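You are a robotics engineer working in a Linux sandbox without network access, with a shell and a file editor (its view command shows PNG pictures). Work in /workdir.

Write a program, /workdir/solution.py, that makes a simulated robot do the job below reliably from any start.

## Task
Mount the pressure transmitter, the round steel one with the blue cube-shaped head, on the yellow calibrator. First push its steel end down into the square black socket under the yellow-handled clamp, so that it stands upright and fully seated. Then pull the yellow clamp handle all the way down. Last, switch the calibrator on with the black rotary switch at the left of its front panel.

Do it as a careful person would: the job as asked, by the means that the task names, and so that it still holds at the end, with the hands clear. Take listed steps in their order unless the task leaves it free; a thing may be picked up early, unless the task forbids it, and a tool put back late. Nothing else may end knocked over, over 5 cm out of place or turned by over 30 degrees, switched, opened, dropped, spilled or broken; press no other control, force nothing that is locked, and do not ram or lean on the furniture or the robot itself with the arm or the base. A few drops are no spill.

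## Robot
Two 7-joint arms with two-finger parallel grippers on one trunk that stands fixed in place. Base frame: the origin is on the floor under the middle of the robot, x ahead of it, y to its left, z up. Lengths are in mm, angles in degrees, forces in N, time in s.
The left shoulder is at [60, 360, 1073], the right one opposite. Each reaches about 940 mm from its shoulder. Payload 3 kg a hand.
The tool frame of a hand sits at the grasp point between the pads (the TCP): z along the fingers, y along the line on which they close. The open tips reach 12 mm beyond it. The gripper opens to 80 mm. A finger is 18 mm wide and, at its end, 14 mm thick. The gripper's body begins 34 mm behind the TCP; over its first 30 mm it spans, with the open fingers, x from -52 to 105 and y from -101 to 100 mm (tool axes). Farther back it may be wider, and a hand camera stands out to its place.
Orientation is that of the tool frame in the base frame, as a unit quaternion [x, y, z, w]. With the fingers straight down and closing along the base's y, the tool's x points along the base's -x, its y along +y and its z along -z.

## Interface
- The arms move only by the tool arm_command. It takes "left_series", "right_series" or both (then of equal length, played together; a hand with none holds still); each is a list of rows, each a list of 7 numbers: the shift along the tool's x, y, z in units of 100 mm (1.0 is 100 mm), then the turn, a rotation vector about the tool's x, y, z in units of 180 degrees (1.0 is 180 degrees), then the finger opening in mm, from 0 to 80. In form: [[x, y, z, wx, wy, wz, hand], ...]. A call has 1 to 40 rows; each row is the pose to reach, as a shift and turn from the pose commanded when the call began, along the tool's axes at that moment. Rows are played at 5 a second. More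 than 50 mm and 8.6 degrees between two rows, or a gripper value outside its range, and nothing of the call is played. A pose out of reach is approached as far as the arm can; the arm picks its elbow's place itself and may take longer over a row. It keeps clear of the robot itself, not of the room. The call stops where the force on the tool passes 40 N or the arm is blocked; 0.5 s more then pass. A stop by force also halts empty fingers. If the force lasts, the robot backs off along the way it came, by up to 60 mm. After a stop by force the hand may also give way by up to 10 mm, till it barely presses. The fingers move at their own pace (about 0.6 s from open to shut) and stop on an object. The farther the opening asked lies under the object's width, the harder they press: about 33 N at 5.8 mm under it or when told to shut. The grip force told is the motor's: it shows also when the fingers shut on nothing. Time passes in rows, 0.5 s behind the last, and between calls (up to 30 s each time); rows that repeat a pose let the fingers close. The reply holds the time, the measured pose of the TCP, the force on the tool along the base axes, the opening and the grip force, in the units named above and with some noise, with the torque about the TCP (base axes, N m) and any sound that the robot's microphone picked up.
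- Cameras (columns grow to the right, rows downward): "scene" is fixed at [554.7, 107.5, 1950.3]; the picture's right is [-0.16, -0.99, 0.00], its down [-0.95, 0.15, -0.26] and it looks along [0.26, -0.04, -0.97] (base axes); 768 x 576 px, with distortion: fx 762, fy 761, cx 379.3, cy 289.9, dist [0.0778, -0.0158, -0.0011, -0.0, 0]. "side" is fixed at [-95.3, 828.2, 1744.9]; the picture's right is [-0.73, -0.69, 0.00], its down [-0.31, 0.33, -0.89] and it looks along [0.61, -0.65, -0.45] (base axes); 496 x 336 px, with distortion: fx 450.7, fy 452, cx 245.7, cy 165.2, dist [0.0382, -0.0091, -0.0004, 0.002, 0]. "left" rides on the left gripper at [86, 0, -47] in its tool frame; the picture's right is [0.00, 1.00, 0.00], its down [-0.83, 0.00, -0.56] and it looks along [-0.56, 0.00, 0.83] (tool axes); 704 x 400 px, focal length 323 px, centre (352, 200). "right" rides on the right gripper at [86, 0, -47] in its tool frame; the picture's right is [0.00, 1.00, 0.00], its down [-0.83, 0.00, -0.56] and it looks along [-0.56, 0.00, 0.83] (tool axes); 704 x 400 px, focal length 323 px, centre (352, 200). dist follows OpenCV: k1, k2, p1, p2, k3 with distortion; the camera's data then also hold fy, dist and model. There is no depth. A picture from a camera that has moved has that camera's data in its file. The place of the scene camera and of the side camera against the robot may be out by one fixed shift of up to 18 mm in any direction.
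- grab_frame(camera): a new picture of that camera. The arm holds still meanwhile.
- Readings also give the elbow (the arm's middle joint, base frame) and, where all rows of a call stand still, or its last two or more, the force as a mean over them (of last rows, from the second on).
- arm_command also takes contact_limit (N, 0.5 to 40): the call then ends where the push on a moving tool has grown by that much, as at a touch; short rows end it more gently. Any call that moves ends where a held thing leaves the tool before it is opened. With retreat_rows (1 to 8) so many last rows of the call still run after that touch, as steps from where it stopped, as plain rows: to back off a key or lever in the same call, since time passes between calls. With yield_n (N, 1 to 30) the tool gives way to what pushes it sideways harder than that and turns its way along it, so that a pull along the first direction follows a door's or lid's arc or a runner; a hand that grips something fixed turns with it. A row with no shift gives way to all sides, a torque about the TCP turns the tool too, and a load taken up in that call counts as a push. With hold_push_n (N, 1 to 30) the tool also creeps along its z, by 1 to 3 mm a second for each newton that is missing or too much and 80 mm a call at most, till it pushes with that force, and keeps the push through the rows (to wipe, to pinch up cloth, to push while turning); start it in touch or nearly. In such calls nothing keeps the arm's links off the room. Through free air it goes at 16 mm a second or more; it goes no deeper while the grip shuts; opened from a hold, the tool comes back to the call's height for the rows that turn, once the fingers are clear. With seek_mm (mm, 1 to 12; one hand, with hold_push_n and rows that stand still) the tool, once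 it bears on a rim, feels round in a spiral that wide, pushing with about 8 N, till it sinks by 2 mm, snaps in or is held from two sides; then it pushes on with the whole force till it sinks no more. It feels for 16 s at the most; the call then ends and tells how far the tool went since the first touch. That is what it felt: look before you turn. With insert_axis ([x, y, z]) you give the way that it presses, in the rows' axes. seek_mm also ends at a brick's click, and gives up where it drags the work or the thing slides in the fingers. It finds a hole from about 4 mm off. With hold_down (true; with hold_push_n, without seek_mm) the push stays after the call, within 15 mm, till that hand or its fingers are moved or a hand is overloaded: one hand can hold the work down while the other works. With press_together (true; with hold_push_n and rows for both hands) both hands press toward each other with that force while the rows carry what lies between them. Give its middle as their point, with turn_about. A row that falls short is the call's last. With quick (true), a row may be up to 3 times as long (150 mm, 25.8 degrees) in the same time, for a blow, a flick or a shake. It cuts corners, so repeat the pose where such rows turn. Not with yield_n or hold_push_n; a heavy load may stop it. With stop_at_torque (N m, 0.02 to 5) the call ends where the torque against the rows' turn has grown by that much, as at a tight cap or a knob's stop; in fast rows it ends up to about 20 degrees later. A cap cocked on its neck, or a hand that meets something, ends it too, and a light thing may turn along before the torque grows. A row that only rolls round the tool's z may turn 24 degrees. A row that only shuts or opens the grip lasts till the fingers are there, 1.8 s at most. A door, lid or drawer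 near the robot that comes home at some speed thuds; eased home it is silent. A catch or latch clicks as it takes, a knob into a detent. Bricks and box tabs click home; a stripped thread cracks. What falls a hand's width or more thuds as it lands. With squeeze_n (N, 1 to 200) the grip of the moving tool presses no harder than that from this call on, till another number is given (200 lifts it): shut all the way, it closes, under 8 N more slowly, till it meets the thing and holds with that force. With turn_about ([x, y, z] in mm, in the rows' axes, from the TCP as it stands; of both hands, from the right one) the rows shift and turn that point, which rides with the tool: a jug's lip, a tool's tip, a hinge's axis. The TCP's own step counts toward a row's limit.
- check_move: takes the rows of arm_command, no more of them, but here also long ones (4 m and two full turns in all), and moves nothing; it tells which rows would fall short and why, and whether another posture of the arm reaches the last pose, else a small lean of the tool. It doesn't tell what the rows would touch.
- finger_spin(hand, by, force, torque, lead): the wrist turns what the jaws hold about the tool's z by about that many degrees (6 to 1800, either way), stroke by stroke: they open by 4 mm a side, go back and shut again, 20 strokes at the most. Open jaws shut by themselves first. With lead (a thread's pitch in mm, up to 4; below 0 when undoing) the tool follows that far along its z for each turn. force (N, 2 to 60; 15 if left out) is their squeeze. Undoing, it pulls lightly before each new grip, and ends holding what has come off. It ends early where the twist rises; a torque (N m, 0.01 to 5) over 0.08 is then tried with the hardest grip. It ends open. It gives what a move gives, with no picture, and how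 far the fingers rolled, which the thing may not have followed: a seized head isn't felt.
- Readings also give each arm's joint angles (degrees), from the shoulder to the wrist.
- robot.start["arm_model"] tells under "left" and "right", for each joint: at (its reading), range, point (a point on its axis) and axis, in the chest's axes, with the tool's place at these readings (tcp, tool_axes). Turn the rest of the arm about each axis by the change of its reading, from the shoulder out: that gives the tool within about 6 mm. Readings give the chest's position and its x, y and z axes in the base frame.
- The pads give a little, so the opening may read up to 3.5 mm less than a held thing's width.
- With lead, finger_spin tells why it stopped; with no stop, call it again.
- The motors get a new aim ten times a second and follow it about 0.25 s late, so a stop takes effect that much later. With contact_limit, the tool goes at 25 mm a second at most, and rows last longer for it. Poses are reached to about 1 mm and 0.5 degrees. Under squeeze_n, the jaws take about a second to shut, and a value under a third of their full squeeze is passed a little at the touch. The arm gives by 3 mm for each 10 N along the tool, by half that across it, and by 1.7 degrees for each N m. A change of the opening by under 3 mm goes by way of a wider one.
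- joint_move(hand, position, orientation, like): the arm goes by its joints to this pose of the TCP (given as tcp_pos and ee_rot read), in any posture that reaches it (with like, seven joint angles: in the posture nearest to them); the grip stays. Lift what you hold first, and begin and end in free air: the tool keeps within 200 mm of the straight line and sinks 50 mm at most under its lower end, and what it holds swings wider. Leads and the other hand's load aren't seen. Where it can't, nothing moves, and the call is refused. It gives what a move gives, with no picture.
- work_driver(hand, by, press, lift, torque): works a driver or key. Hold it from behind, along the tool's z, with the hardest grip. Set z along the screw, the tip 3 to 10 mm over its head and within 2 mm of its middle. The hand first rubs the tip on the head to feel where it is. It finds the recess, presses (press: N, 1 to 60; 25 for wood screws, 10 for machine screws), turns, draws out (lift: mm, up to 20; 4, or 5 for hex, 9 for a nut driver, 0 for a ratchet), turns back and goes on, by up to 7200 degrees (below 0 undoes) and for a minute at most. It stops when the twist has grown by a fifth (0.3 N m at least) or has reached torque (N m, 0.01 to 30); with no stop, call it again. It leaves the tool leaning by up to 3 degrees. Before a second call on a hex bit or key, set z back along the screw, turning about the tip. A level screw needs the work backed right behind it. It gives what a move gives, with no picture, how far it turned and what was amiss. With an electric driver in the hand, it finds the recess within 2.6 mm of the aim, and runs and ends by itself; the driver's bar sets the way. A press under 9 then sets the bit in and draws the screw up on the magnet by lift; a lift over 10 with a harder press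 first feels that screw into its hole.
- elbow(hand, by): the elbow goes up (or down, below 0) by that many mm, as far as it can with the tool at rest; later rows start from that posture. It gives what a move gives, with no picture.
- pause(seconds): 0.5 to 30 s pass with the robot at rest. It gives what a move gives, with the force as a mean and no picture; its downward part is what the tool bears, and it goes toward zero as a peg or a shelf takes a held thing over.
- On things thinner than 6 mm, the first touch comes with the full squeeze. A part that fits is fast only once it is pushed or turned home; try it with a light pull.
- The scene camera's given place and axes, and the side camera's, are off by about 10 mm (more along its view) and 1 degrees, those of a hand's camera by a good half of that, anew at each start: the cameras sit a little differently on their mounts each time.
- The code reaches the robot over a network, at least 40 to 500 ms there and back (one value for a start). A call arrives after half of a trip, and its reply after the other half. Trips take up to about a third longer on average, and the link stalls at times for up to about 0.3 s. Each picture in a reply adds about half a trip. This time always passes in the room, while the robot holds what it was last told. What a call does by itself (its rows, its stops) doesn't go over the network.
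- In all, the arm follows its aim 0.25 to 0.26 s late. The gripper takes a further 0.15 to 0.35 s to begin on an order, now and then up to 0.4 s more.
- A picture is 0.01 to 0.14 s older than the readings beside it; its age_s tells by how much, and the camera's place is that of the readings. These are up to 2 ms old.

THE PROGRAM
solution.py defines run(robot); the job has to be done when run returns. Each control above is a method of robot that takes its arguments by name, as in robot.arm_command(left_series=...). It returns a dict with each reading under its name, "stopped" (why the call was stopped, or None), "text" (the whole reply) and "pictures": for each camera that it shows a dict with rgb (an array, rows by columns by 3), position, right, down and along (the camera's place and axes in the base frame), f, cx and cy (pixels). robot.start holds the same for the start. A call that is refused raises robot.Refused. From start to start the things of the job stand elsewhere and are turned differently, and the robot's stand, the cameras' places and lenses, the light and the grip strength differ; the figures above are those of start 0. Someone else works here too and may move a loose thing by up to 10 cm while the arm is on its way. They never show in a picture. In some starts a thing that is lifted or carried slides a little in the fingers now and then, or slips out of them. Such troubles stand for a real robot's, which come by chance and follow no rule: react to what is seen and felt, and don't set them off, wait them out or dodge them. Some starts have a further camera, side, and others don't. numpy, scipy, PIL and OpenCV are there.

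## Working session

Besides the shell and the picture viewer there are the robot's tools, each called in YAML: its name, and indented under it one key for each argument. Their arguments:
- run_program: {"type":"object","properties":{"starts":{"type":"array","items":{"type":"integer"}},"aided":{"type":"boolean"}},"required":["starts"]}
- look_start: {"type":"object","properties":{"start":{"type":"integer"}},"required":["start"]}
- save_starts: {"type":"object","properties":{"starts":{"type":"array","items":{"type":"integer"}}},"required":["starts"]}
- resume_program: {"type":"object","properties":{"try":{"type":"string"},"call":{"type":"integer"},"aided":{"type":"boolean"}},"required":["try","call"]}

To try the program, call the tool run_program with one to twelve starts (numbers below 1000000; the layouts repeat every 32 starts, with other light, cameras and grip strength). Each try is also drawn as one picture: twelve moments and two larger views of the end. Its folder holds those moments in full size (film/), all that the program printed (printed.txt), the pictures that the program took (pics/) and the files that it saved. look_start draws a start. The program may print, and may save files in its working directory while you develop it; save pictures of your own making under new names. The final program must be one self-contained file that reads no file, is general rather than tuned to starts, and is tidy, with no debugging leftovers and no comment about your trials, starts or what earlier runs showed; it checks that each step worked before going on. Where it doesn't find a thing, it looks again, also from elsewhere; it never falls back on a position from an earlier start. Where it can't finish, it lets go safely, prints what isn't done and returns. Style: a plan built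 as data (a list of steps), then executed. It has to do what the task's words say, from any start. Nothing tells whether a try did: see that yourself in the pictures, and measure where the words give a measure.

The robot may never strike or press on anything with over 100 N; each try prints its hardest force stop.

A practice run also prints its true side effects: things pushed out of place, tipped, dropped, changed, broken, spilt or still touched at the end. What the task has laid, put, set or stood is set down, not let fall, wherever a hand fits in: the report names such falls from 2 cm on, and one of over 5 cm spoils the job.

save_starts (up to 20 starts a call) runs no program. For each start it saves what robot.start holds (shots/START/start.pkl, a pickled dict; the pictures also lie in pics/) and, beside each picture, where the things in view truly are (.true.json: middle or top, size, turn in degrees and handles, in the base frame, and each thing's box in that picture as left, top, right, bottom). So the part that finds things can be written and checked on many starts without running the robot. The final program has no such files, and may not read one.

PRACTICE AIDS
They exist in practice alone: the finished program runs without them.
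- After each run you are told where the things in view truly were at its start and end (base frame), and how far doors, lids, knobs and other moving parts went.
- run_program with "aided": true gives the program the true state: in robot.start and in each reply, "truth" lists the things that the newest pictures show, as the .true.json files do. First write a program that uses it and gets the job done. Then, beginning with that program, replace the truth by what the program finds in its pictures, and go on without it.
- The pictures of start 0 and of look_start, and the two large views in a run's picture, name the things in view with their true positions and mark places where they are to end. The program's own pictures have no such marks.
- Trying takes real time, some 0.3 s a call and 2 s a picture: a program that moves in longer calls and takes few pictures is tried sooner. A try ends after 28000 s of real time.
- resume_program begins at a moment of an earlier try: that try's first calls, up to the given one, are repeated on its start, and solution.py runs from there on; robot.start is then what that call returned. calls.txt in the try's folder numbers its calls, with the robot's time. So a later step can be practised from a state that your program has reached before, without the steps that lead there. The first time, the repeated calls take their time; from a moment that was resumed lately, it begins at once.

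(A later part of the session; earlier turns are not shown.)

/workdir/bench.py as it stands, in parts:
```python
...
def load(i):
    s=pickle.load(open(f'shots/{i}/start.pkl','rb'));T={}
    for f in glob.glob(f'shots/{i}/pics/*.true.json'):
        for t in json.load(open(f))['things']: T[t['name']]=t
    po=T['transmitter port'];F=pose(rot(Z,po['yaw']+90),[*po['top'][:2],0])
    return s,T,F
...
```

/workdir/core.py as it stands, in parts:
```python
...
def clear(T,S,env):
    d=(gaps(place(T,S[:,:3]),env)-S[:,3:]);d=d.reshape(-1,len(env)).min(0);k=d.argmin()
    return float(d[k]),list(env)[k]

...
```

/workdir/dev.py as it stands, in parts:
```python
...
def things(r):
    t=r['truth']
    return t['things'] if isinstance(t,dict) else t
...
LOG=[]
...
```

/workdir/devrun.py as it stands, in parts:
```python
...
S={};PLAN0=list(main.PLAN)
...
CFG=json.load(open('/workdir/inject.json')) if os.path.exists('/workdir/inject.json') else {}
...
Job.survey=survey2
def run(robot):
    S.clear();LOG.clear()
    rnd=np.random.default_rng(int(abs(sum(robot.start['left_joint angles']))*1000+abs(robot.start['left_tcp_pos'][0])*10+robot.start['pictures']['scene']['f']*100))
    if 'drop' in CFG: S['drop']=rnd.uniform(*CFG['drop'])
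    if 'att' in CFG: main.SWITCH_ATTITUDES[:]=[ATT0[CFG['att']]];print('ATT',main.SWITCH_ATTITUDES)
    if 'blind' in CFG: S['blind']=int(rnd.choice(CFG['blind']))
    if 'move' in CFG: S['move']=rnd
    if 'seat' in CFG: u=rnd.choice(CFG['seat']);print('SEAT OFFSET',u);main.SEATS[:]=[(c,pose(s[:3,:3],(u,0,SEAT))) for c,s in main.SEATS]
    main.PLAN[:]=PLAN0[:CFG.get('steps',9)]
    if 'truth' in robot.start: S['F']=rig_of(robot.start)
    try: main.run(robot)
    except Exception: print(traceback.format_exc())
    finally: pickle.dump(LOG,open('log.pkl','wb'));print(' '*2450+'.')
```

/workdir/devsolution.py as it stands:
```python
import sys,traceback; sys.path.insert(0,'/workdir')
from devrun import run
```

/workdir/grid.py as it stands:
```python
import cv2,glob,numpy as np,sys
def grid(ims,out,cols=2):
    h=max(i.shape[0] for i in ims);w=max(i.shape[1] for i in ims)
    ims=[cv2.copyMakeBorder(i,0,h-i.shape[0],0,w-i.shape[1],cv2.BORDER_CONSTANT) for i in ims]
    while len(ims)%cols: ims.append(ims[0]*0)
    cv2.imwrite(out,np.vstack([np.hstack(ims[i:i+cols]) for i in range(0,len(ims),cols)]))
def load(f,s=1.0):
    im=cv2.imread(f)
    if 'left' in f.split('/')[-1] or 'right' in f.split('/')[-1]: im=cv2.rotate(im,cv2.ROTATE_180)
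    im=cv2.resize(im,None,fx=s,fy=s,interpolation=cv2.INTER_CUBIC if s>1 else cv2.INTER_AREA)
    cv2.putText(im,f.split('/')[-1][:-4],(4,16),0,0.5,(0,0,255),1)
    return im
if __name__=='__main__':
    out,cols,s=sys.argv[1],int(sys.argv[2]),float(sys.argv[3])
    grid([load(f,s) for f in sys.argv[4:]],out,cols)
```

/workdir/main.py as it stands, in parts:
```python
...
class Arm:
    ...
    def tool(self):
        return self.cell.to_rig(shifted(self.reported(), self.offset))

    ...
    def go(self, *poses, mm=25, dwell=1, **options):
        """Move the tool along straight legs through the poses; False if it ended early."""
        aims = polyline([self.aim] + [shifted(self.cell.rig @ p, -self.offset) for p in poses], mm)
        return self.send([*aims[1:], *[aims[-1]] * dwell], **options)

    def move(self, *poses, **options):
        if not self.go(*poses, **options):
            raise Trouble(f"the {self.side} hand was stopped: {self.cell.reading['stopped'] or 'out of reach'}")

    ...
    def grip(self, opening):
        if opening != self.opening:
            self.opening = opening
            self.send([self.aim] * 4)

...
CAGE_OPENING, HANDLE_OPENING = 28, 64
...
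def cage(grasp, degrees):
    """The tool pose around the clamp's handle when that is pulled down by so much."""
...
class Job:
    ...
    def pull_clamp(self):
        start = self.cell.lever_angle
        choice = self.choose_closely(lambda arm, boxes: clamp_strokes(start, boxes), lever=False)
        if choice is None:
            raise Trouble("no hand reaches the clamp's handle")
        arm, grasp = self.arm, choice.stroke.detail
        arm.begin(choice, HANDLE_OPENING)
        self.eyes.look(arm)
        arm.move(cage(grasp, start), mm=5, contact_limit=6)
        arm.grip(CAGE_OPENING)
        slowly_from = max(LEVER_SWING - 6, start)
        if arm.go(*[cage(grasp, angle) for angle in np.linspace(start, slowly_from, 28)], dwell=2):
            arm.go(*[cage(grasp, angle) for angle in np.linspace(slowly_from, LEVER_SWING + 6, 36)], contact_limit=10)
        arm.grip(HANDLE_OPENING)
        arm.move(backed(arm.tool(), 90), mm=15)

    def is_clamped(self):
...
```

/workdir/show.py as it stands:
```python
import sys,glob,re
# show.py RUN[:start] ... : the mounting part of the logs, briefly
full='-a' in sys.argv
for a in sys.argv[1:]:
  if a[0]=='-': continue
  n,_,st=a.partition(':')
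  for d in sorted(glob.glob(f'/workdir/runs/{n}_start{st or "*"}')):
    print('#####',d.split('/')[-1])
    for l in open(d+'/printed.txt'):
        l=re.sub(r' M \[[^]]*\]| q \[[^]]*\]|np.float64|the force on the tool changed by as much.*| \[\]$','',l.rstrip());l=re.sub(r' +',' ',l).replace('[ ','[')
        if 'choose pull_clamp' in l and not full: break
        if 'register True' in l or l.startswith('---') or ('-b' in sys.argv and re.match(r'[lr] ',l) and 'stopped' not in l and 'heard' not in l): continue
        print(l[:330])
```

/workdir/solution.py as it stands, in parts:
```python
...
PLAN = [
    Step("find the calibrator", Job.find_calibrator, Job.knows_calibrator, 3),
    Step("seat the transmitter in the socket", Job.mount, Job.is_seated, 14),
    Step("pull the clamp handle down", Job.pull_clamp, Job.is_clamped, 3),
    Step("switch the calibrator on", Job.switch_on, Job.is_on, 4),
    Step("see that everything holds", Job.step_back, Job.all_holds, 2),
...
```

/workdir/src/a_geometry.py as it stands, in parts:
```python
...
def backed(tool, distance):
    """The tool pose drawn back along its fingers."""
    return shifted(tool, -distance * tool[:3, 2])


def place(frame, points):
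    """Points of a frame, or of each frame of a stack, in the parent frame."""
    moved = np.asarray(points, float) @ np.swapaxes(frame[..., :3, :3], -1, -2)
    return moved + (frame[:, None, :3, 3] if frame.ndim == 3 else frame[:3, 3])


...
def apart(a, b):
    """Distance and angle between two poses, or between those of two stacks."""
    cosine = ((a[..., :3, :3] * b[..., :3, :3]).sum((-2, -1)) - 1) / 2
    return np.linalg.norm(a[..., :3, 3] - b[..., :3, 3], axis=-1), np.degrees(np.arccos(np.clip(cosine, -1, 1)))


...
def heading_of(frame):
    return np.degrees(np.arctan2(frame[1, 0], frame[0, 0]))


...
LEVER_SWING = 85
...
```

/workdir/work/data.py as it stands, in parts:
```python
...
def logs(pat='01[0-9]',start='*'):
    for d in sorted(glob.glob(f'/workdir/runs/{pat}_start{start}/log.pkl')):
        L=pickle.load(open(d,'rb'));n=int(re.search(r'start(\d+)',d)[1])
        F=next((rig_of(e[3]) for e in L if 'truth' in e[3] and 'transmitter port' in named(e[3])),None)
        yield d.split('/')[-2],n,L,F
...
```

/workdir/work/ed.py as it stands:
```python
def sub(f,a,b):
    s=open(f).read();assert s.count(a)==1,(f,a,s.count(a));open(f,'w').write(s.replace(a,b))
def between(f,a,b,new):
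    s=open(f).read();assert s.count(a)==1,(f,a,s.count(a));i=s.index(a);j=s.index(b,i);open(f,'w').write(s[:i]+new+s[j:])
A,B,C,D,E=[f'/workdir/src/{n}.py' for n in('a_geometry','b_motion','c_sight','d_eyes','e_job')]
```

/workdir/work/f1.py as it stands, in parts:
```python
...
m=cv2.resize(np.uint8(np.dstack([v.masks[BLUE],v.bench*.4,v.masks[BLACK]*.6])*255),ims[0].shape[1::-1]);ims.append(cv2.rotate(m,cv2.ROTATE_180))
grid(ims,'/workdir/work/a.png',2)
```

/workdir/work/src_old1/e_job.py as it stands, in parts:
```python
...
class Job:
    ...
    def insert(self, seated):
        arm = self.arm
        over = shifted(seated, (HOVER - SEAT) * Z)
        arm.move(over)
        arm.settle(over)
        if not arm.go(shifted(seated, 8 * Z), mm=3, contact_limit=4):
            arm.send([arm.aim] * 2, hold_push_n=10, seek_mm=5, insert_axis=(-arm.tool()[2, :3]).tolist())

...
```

View /workdir/runs/025_start580854/film.png

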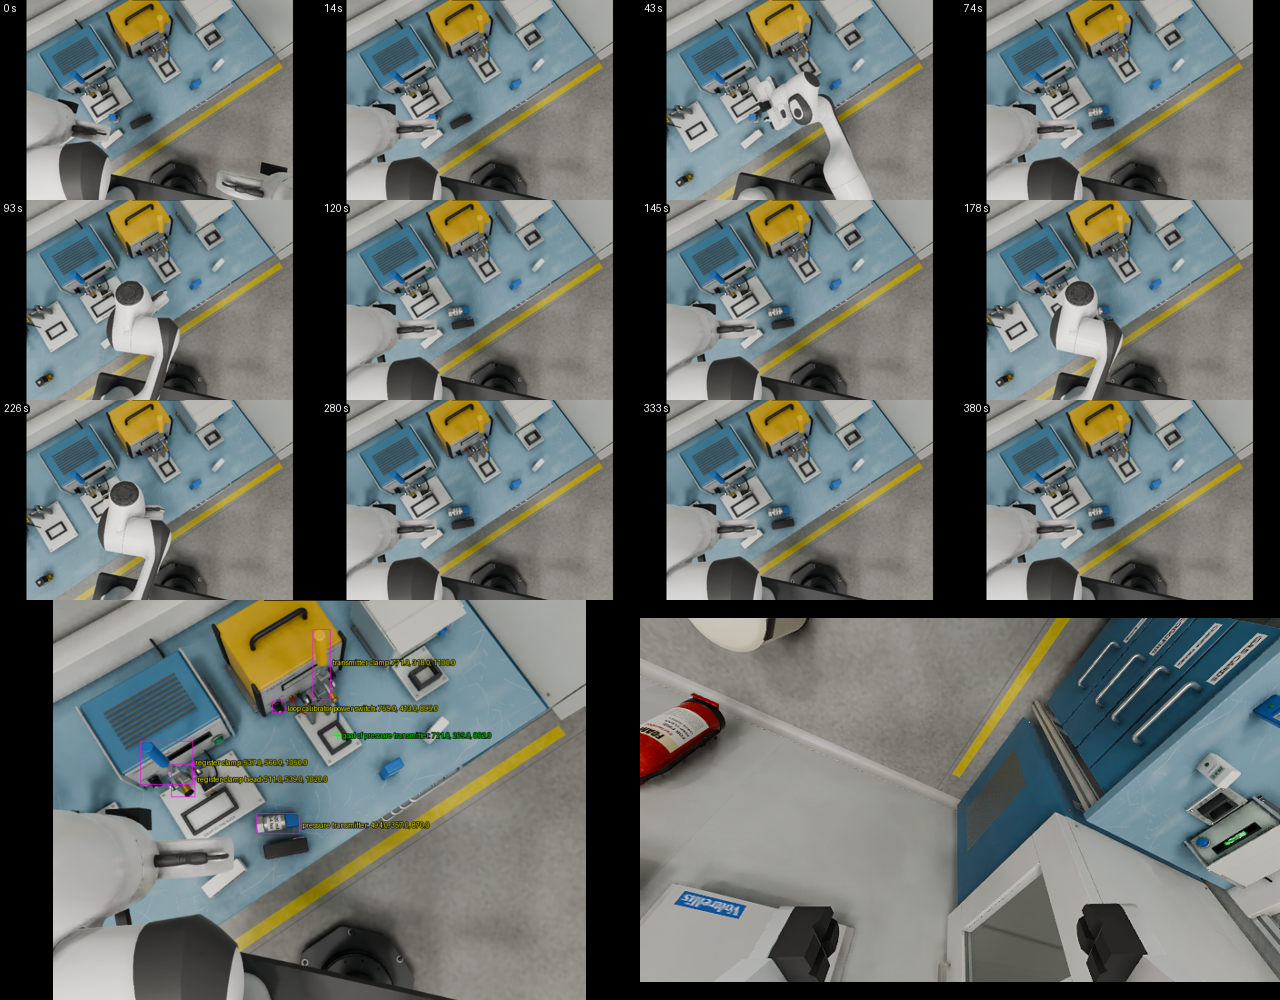

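```bash
cd /workdir && ls runs/025_start580854 runs/025_start580854/pics | head -40; cut -c1-200 runs/025_start580854/calls.txt | head -70; echo; cut -c1-260 runs/025_start444670/calls.txt | sed -n 45,70p
```

```text
runs/025_start580854:
calls.txt
film
film.png
pics
printed.txt
solution.py

runs/025_start580854/pics:
000_left.json
000_left.png
000_right.json
000_right.png
000_scene.json
000_scene.png
000_side.json
000_side.png
001_scene.json
001_scene.png
006_left.json
006_left.png
009_left.json
009_left.png
011_scene.json
011_scene.png
013_left.json
013_left.png
016_left.json
016_left.png
020_left.json
020_left.png
022_left.json
022_left.png
029_left.json
029_left.png
031_left.json
031_left.png
036_left.json
036_left.png
039_left.json
1 0.2 s grab_frame
2 3.5 s joint_move
3 5.3 s joint_move
4 7.9 s joint_move
5 8.2 s grab_frame
6 11.2 s joint_move
7 11.5 s grab_frame
8 13.8 s joint_move
9 14.1 s grab_frame
10 16.9 s joint_move
11 17.3 s grab_frame
12 20.2 s joint_move
13 20.6 s grab_frame
14 25.1 s joint_move
15 26.7 s joint_move
16 27.1 s grab_frame
17 30.1 s joint_move
18 30.5 s grab_frame
19 37.3 s joint_move
20 39.1 s joint_move
21 40.9 s joint_move
22 43.1 s arm_command
23 43.4 s grab_frame
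24 46.7 s arm_command
25 47.0 s grab_frame
26 50.2 s arm_command
27 52.2 s arm_command
28 55.2 s arm_command
29 55.5 s grab_frame
30 59.8 s arm_command
31 60.2 s grab_frame
32 62.6 s arm_command
33 68.8 s arm_command
34 70.7 s joint_move
35 72.4 s joint_move
36 74.2 s joint_move
37 74.5 s grab_frame
38 77.5 s joint_move
39 79.7 s arm_command
40 80.0 s grab_frame
41 83.0 s joint_move
42 83.3 s grab_frame
43 87.0 s joint_move
44 87.3 s grab_frame
45 90.5 s joint_move
46 92.3 s joint_move
47 92.8 s grab_frame
48 97.4 s joint_move
49 100.6 s grab_frame
50 103.4 s joint_move
51 103.7 s grab_frame
52 106.7 s joint_move
53 107.1 s grab_frame
54 110.0 s joint_move
55 110.5 s grab_frame
56 112.9 s joint_move
57 114.9 s joint_move
58 115.3 s grab_frame
59 120.1 s joint_move
60 123.3 s grab_frame
61 126.0 s joint_move
62 126.4 s grab_frame
63 129.3 s joint_move
64 129.7 s grab_frame
65 132.6 s joint_move
66 133.0 s grab_frame
67 135.3 s joint_move
68 137.2 s joint_move
69 137.7 s grab_frame
70 141.9 s joint_move

45 92.0 s joint_move
46 94.5 s joint_move
47 96.6 s joint_move
48 98.2 s joint_move
49 100.2 s arm_command
50 100.6 s grab_frame
51 105.7 s arm_command
52 107.9 s arm_command
53 114.7 s arm_command
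54 119.6 s arm_command
55 121.7 s arm_command
56 124.1 s arm_command
57 124.5 s grab_frame
58 126.8 s joint_move
59 128.9 s joint_move
60 130.8 s joint_move
61 132.8 s joint_move
62 134.9 s joint_move
63 136.9 s joint_move
64 138.9 s arm_command
65 139.2 s grab_frame
66 141.5 s arm_command
67 141.8 s grab_frame
68 144.3 s arm_command
69 145.6 s arm_command
70 146.8 s arm_command
```

```bash
cd /workdir && python - <<'EOF'
import cv2,glob
from grid import grid
fs=sorted(glob.glob('runs/025_start580854/pics/0[2-4]*_left.png'))
print(fs)
ims=[cv2.rotate(cv2.imread(f),cv2.ROTATE_180) for f in fs[3:9]]
grid(ims,'work/a.png',2)
EOF
cp devsolution.py solution.py; python - <<'EOF'
import sys;sys.path.insert(0,'/workdir/work')
from ed import *
sub('/workdir/devrun.py',"    main.PLAN[:]=PLAN0[:CFG.get('steps',9)]\n","    main.PLAN[:]=[s._replace(tries=min(s.tries,CFG.get('tries',99))) for s in PLAN0[:CFG.get('steps',9)]]\n")
EOF
echo '{"tries":3}' > inject.json
```

```text
['runs/025_start580854/pics/020_left.png', 'runs/025_start580854/pics/022_left.png', 'runs/025_start580854/pics/029_left.png', 'runs/025_start580854/pics/031_left.png', 'runs/025_start580854/pics/036_left.png', 'runs/025_start580854/pics/039_left.png']
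```

View /workdir/work/a.png

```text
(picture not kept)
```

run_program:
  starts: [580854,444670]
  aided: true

```text
start 580854: the program ran to its end; ended at 193 s after 92 calls; force stops 0; side effects: none; picture: runs/026_start580854/film.png
truly, at the start (base frame, mm): pressure transmitter middle [438.0, 455.0, 898.0], turned 21.0 degrees; transmitter port top [721.0, 269.0, 862.0], turned -45.0 degrees; transmitter clamp middle [771.0, 318.0, 1100.0], turned to 85.0 degrees (shut 0.0, open 85.0); loop calibrator power switch middle [759.0, 413.0, 895.0], turned to -0.0 degrees (shut 0.0, open 70.0); register clamp middle [537.0, 566.0, 1050.0], turned to 85.0 degrees (shut 0.0, open 85.0); register clamp head middle [511.0, 539.0, 1020.0], slid to -0.0 (shut 0.0, open 9.0); coil test contact head middle [371.0, 738.0, 1062.0], slid to -0.0 (shut 0.0, open 9.0); coil test contact middle [395.0, 763.0, 1082.0], turned to 85.0 degrees (shut 0.0, open 85.0)
truly, at the end (base frame, mm): pressure transmitter middle [722.0, 269.0, 910.0], turned -45.0 degrees; transmitter port top [721.0, 269.0, 862.0], turned -45.0 degrees; transmitter clamp middle [702.0, 250.0, 1011.0], turned to 0.0 degrees (shut 0.0, open 85.0); loop calibrator power switch middle [759.0, 413.0, 895.0], turned to 70.0 degrees (shut 0.0, open 70.0); register clamp middle [537.0, 566.0, 1050.0], turned to 85.0 degrees (shut 0.0, open 85.0); register clamp head middle [511.0, 539.0, 1020.0], slid to -0.0 (shut 0.0, open 9.0); coil test contact head middle [371.0, 738.0, 1062.0], slid to -0.0 (shut 0.0, open 9.0); coil test contact middle [395.0, 763.0, 1082.0], turned to 85.0 degrees (shut 0.0, open 85.0)
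truly, parts that move: transmitter clamp turns from 0 (shut) to 85 (open) degrees: 85 at the start, -0 to 85 on the way, 0 at the end; loop calibrator power switch turns from 0 (shut) to 70 (open) degrees: -0 at the start, -0 to 70 on the way, 70 at the end; register clamp turns from 0 (shut) to 85 (open) degrees: 85 at the start, 85 to 85 on the way, 85 at the end; register clamp head slides from 0 (shut) to 9 (open) mm: -0 at the start, -0 to -0 on the way, -0 at the end; coil test contact head slides from 0 (shut) to 9 (open) mm: -0 at the start, -0 to -0 on the way, -0 at the end; coil test contact turns from 0 (shut) to 85 (open) degrees: 85 at the start, 85 to 85 on the way, 85 at the end; transmitter clamp head slides from 0 (shut) to 9 (open) mm: -0 at the start, -0 to 4 on the way, 4 at the end; loop pressure dial turns from 0 (shut) to 180 (open) degrees: -0 at the start, -0 to -0 on the way, -0 at the end
s seated and clamped, and the calibrator is on.
                                                                                                                                                                                                                                                                                                                                                                                                                                                                                                                                                                                                                                                                                                                                                                                                                                                                                                                                                                                                                                                                                                                                                                                                                                                                                                                                                                                                                                                                             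                                                                                                                                                                                                                                                                                                                                                                                                                                                                                                                                                                                                                                                                                                                                                                                                                                                                                                                                                                                                                                                                     .

start 444670: the program ran to its end; ended at 194 s after 99 calls; force stops 0; side effects: none; picture: runs/026_start444670/film.png
truly, at the start (base frame, mm): pressure transmitter middle [712.0, 1.0, 898.0], turned -135.0 degrees; transmitter port top [757.0, 233.0, 862.0], turned -45.0 degrees; transmitter clamp middle [806.0, 283.0, 1100.0], turned to 85.0 degrees (shut 0.0, open 85.0); loop calibrator power switch middle [795.0, 377.0, 895.0], turned to -0.0 degrees (shut 0.0, open 70.0); register clamp middle [573.0, 530.0, 1050.0], turned to 85.0 degrees (shut 0.0, open 85.0); register clamp head middle [547.0, 504.0, 1020.0], slid to -0.0 (shut 0.0, open 9.0)
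truly, at the end (base frame, mm): pressure transmitter middle [758.0, 234.0, 910.0], turned -45.0 degrees; transmitter port top [757.0, 233.0, 862.0], turned -45.0 degrees; transmitter clamp middle [738.0, 214.0, 1011.0], turned to 0.0 degrees (shut 0.0, open 85.0); loop calibrator power switch middle [795.0, 377.0, 895.0], turned to 70.0 degrees (shut 0.0, open 70.0); register clamp middle [573.0, 530.0, 1050.0], turned to 85.0 degrees (shut 0.0, open 85.0); register clamp head middle [547.0, 504.0, 1020.0], slid to -0.0 (shut 0.0, open 9.0)
truly, parts that move: transmitter clamp turns from 0 (shut) to 85 (open) degrees: 85 at the start, -0 to 85 on the way, 0 at the end; loop calibrator power switch turns from 0 (shut) to 70 (open) degrees: -0 at the start, -0 to 70 on the way, 70 at the end; register clamp turns from 0 (shut) to 85 (open) degrees: 85 at the start, 85 to 85 on the way, 85 at the end; register clamp head slides from 0 (shut) to 9 (open) mm: -0 at the start, -0 to -0 on the way, -0 at the end; transmitter clamp head slides from 0 (shut) to 9 (open) mm: -0 at the start, -0 to 4 on the way, 4 at the end; loop pressure dial turns from 0 (shut) to 180 (open) degrees: -0 at the start, -0 to -0 on the way, -0 at the end; register run button slides from 0 (shut) to 4 (open) mm: -0 at the start, -0 to -0 on the way, -0 at the end; register drive spindle slides from -1 (shut) to 17 (open) mm: 0 at the start, 0 to 0 on the way, 0 at the end
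s seated and clamped, and the calibrator is on.
                                                                                                                                                                                                                                                                                                                                                                                                                                                                                                                                                                                                                                                                                                                                                                                                                                                                                                                                                                                                                                                                                                                                                                                                                                                                                                                                                                                                                                                                                                                                                                                                                                                                                                                                                                                                                                                                                                                                                                                                                                                                                                                                                                                                                                                                                                                                                                                                                                                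                                                                                                  .
```

```bash
cd /workdir && cat solution.py inject.json; ls runs | tail -5; ls runs/025_start580854/pics | sed -n 28,60p | tr '\n' ' '; cat runs/025_start580854/pics/039_left.json; grep -h 'pull_clamp t' runs/026_start444670/printed.txt | cut -c1-260
```

```text
import sys,traceback; sys.path.insert(0,'/workdir')
from devrun import run
{"tries":3}
025_start689701
025_start748576
025_start827273
026_start444670
026_start580854
031_left.png 036_left.json 036_left.png 039_left.json 039_left.png 048_scene.json 048_scene.png 052_left.json 052_left.png 054_left.json 054_left.png 057_left.json 057_left.png 061_left.json 061_left.png 063_scene.json 063_scene.png 065_left.json 065_left.png 068_left.json 068_left.png 070_left.json 070_left.png 074_left.json 074_left.png 077_scene.json 077_scene.png 079_left.json 079_left.png 081_left.json 081_left.png 084_left.json 084_left.png {"position": [529.8, 327.7, 947.3], "right": [-0.9436, -0.3309, 0.0079], "down": [-0.0366, 0.1278, 0.9912], "along": [-0.329, 0.9349, -0.1326], "f": 322.8, "cx": 352.0, "cy": 200.0, "age_s": 0.032}l send2<pull_clamp t 113.3 p [ 75.3  -0.5 328.7] F [-0.   0.1  0.5] M [0.01, 0.0, 0.01] w 64.0 0.1 q [  1  16   4  99 107  25  73] []
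l send2<pull_clamp t 122.1 p [-102.4   -0.3  191.6] F [ 1.7 -0.1  1.7] M [0.04, -0.02, -0.01] w 28.2 0.9 q [  9  10   5 123 128  38 -34] []
l send2<pull_clamp t 128.8 p [-104.1   -0.   169.7] F [-0.1  0.2  2.5] M [0.01, 0.02, 0.01] w 28.2 1.6 q [  9  12   4 124 130  41 -46] ['heard: click', "stopped in row 29 (left hand): the force on the tool changed by as much as was asked; the commanded pose no
l send2<pull_clamp t 133.3 p [-103.9   87.5  192.4] F [-0.8 -1.  -0.7] M [-0.01, 0.04, -0.04] w 64.3 0.1 q [  5  -1   2 138 122  45 -42] []
```

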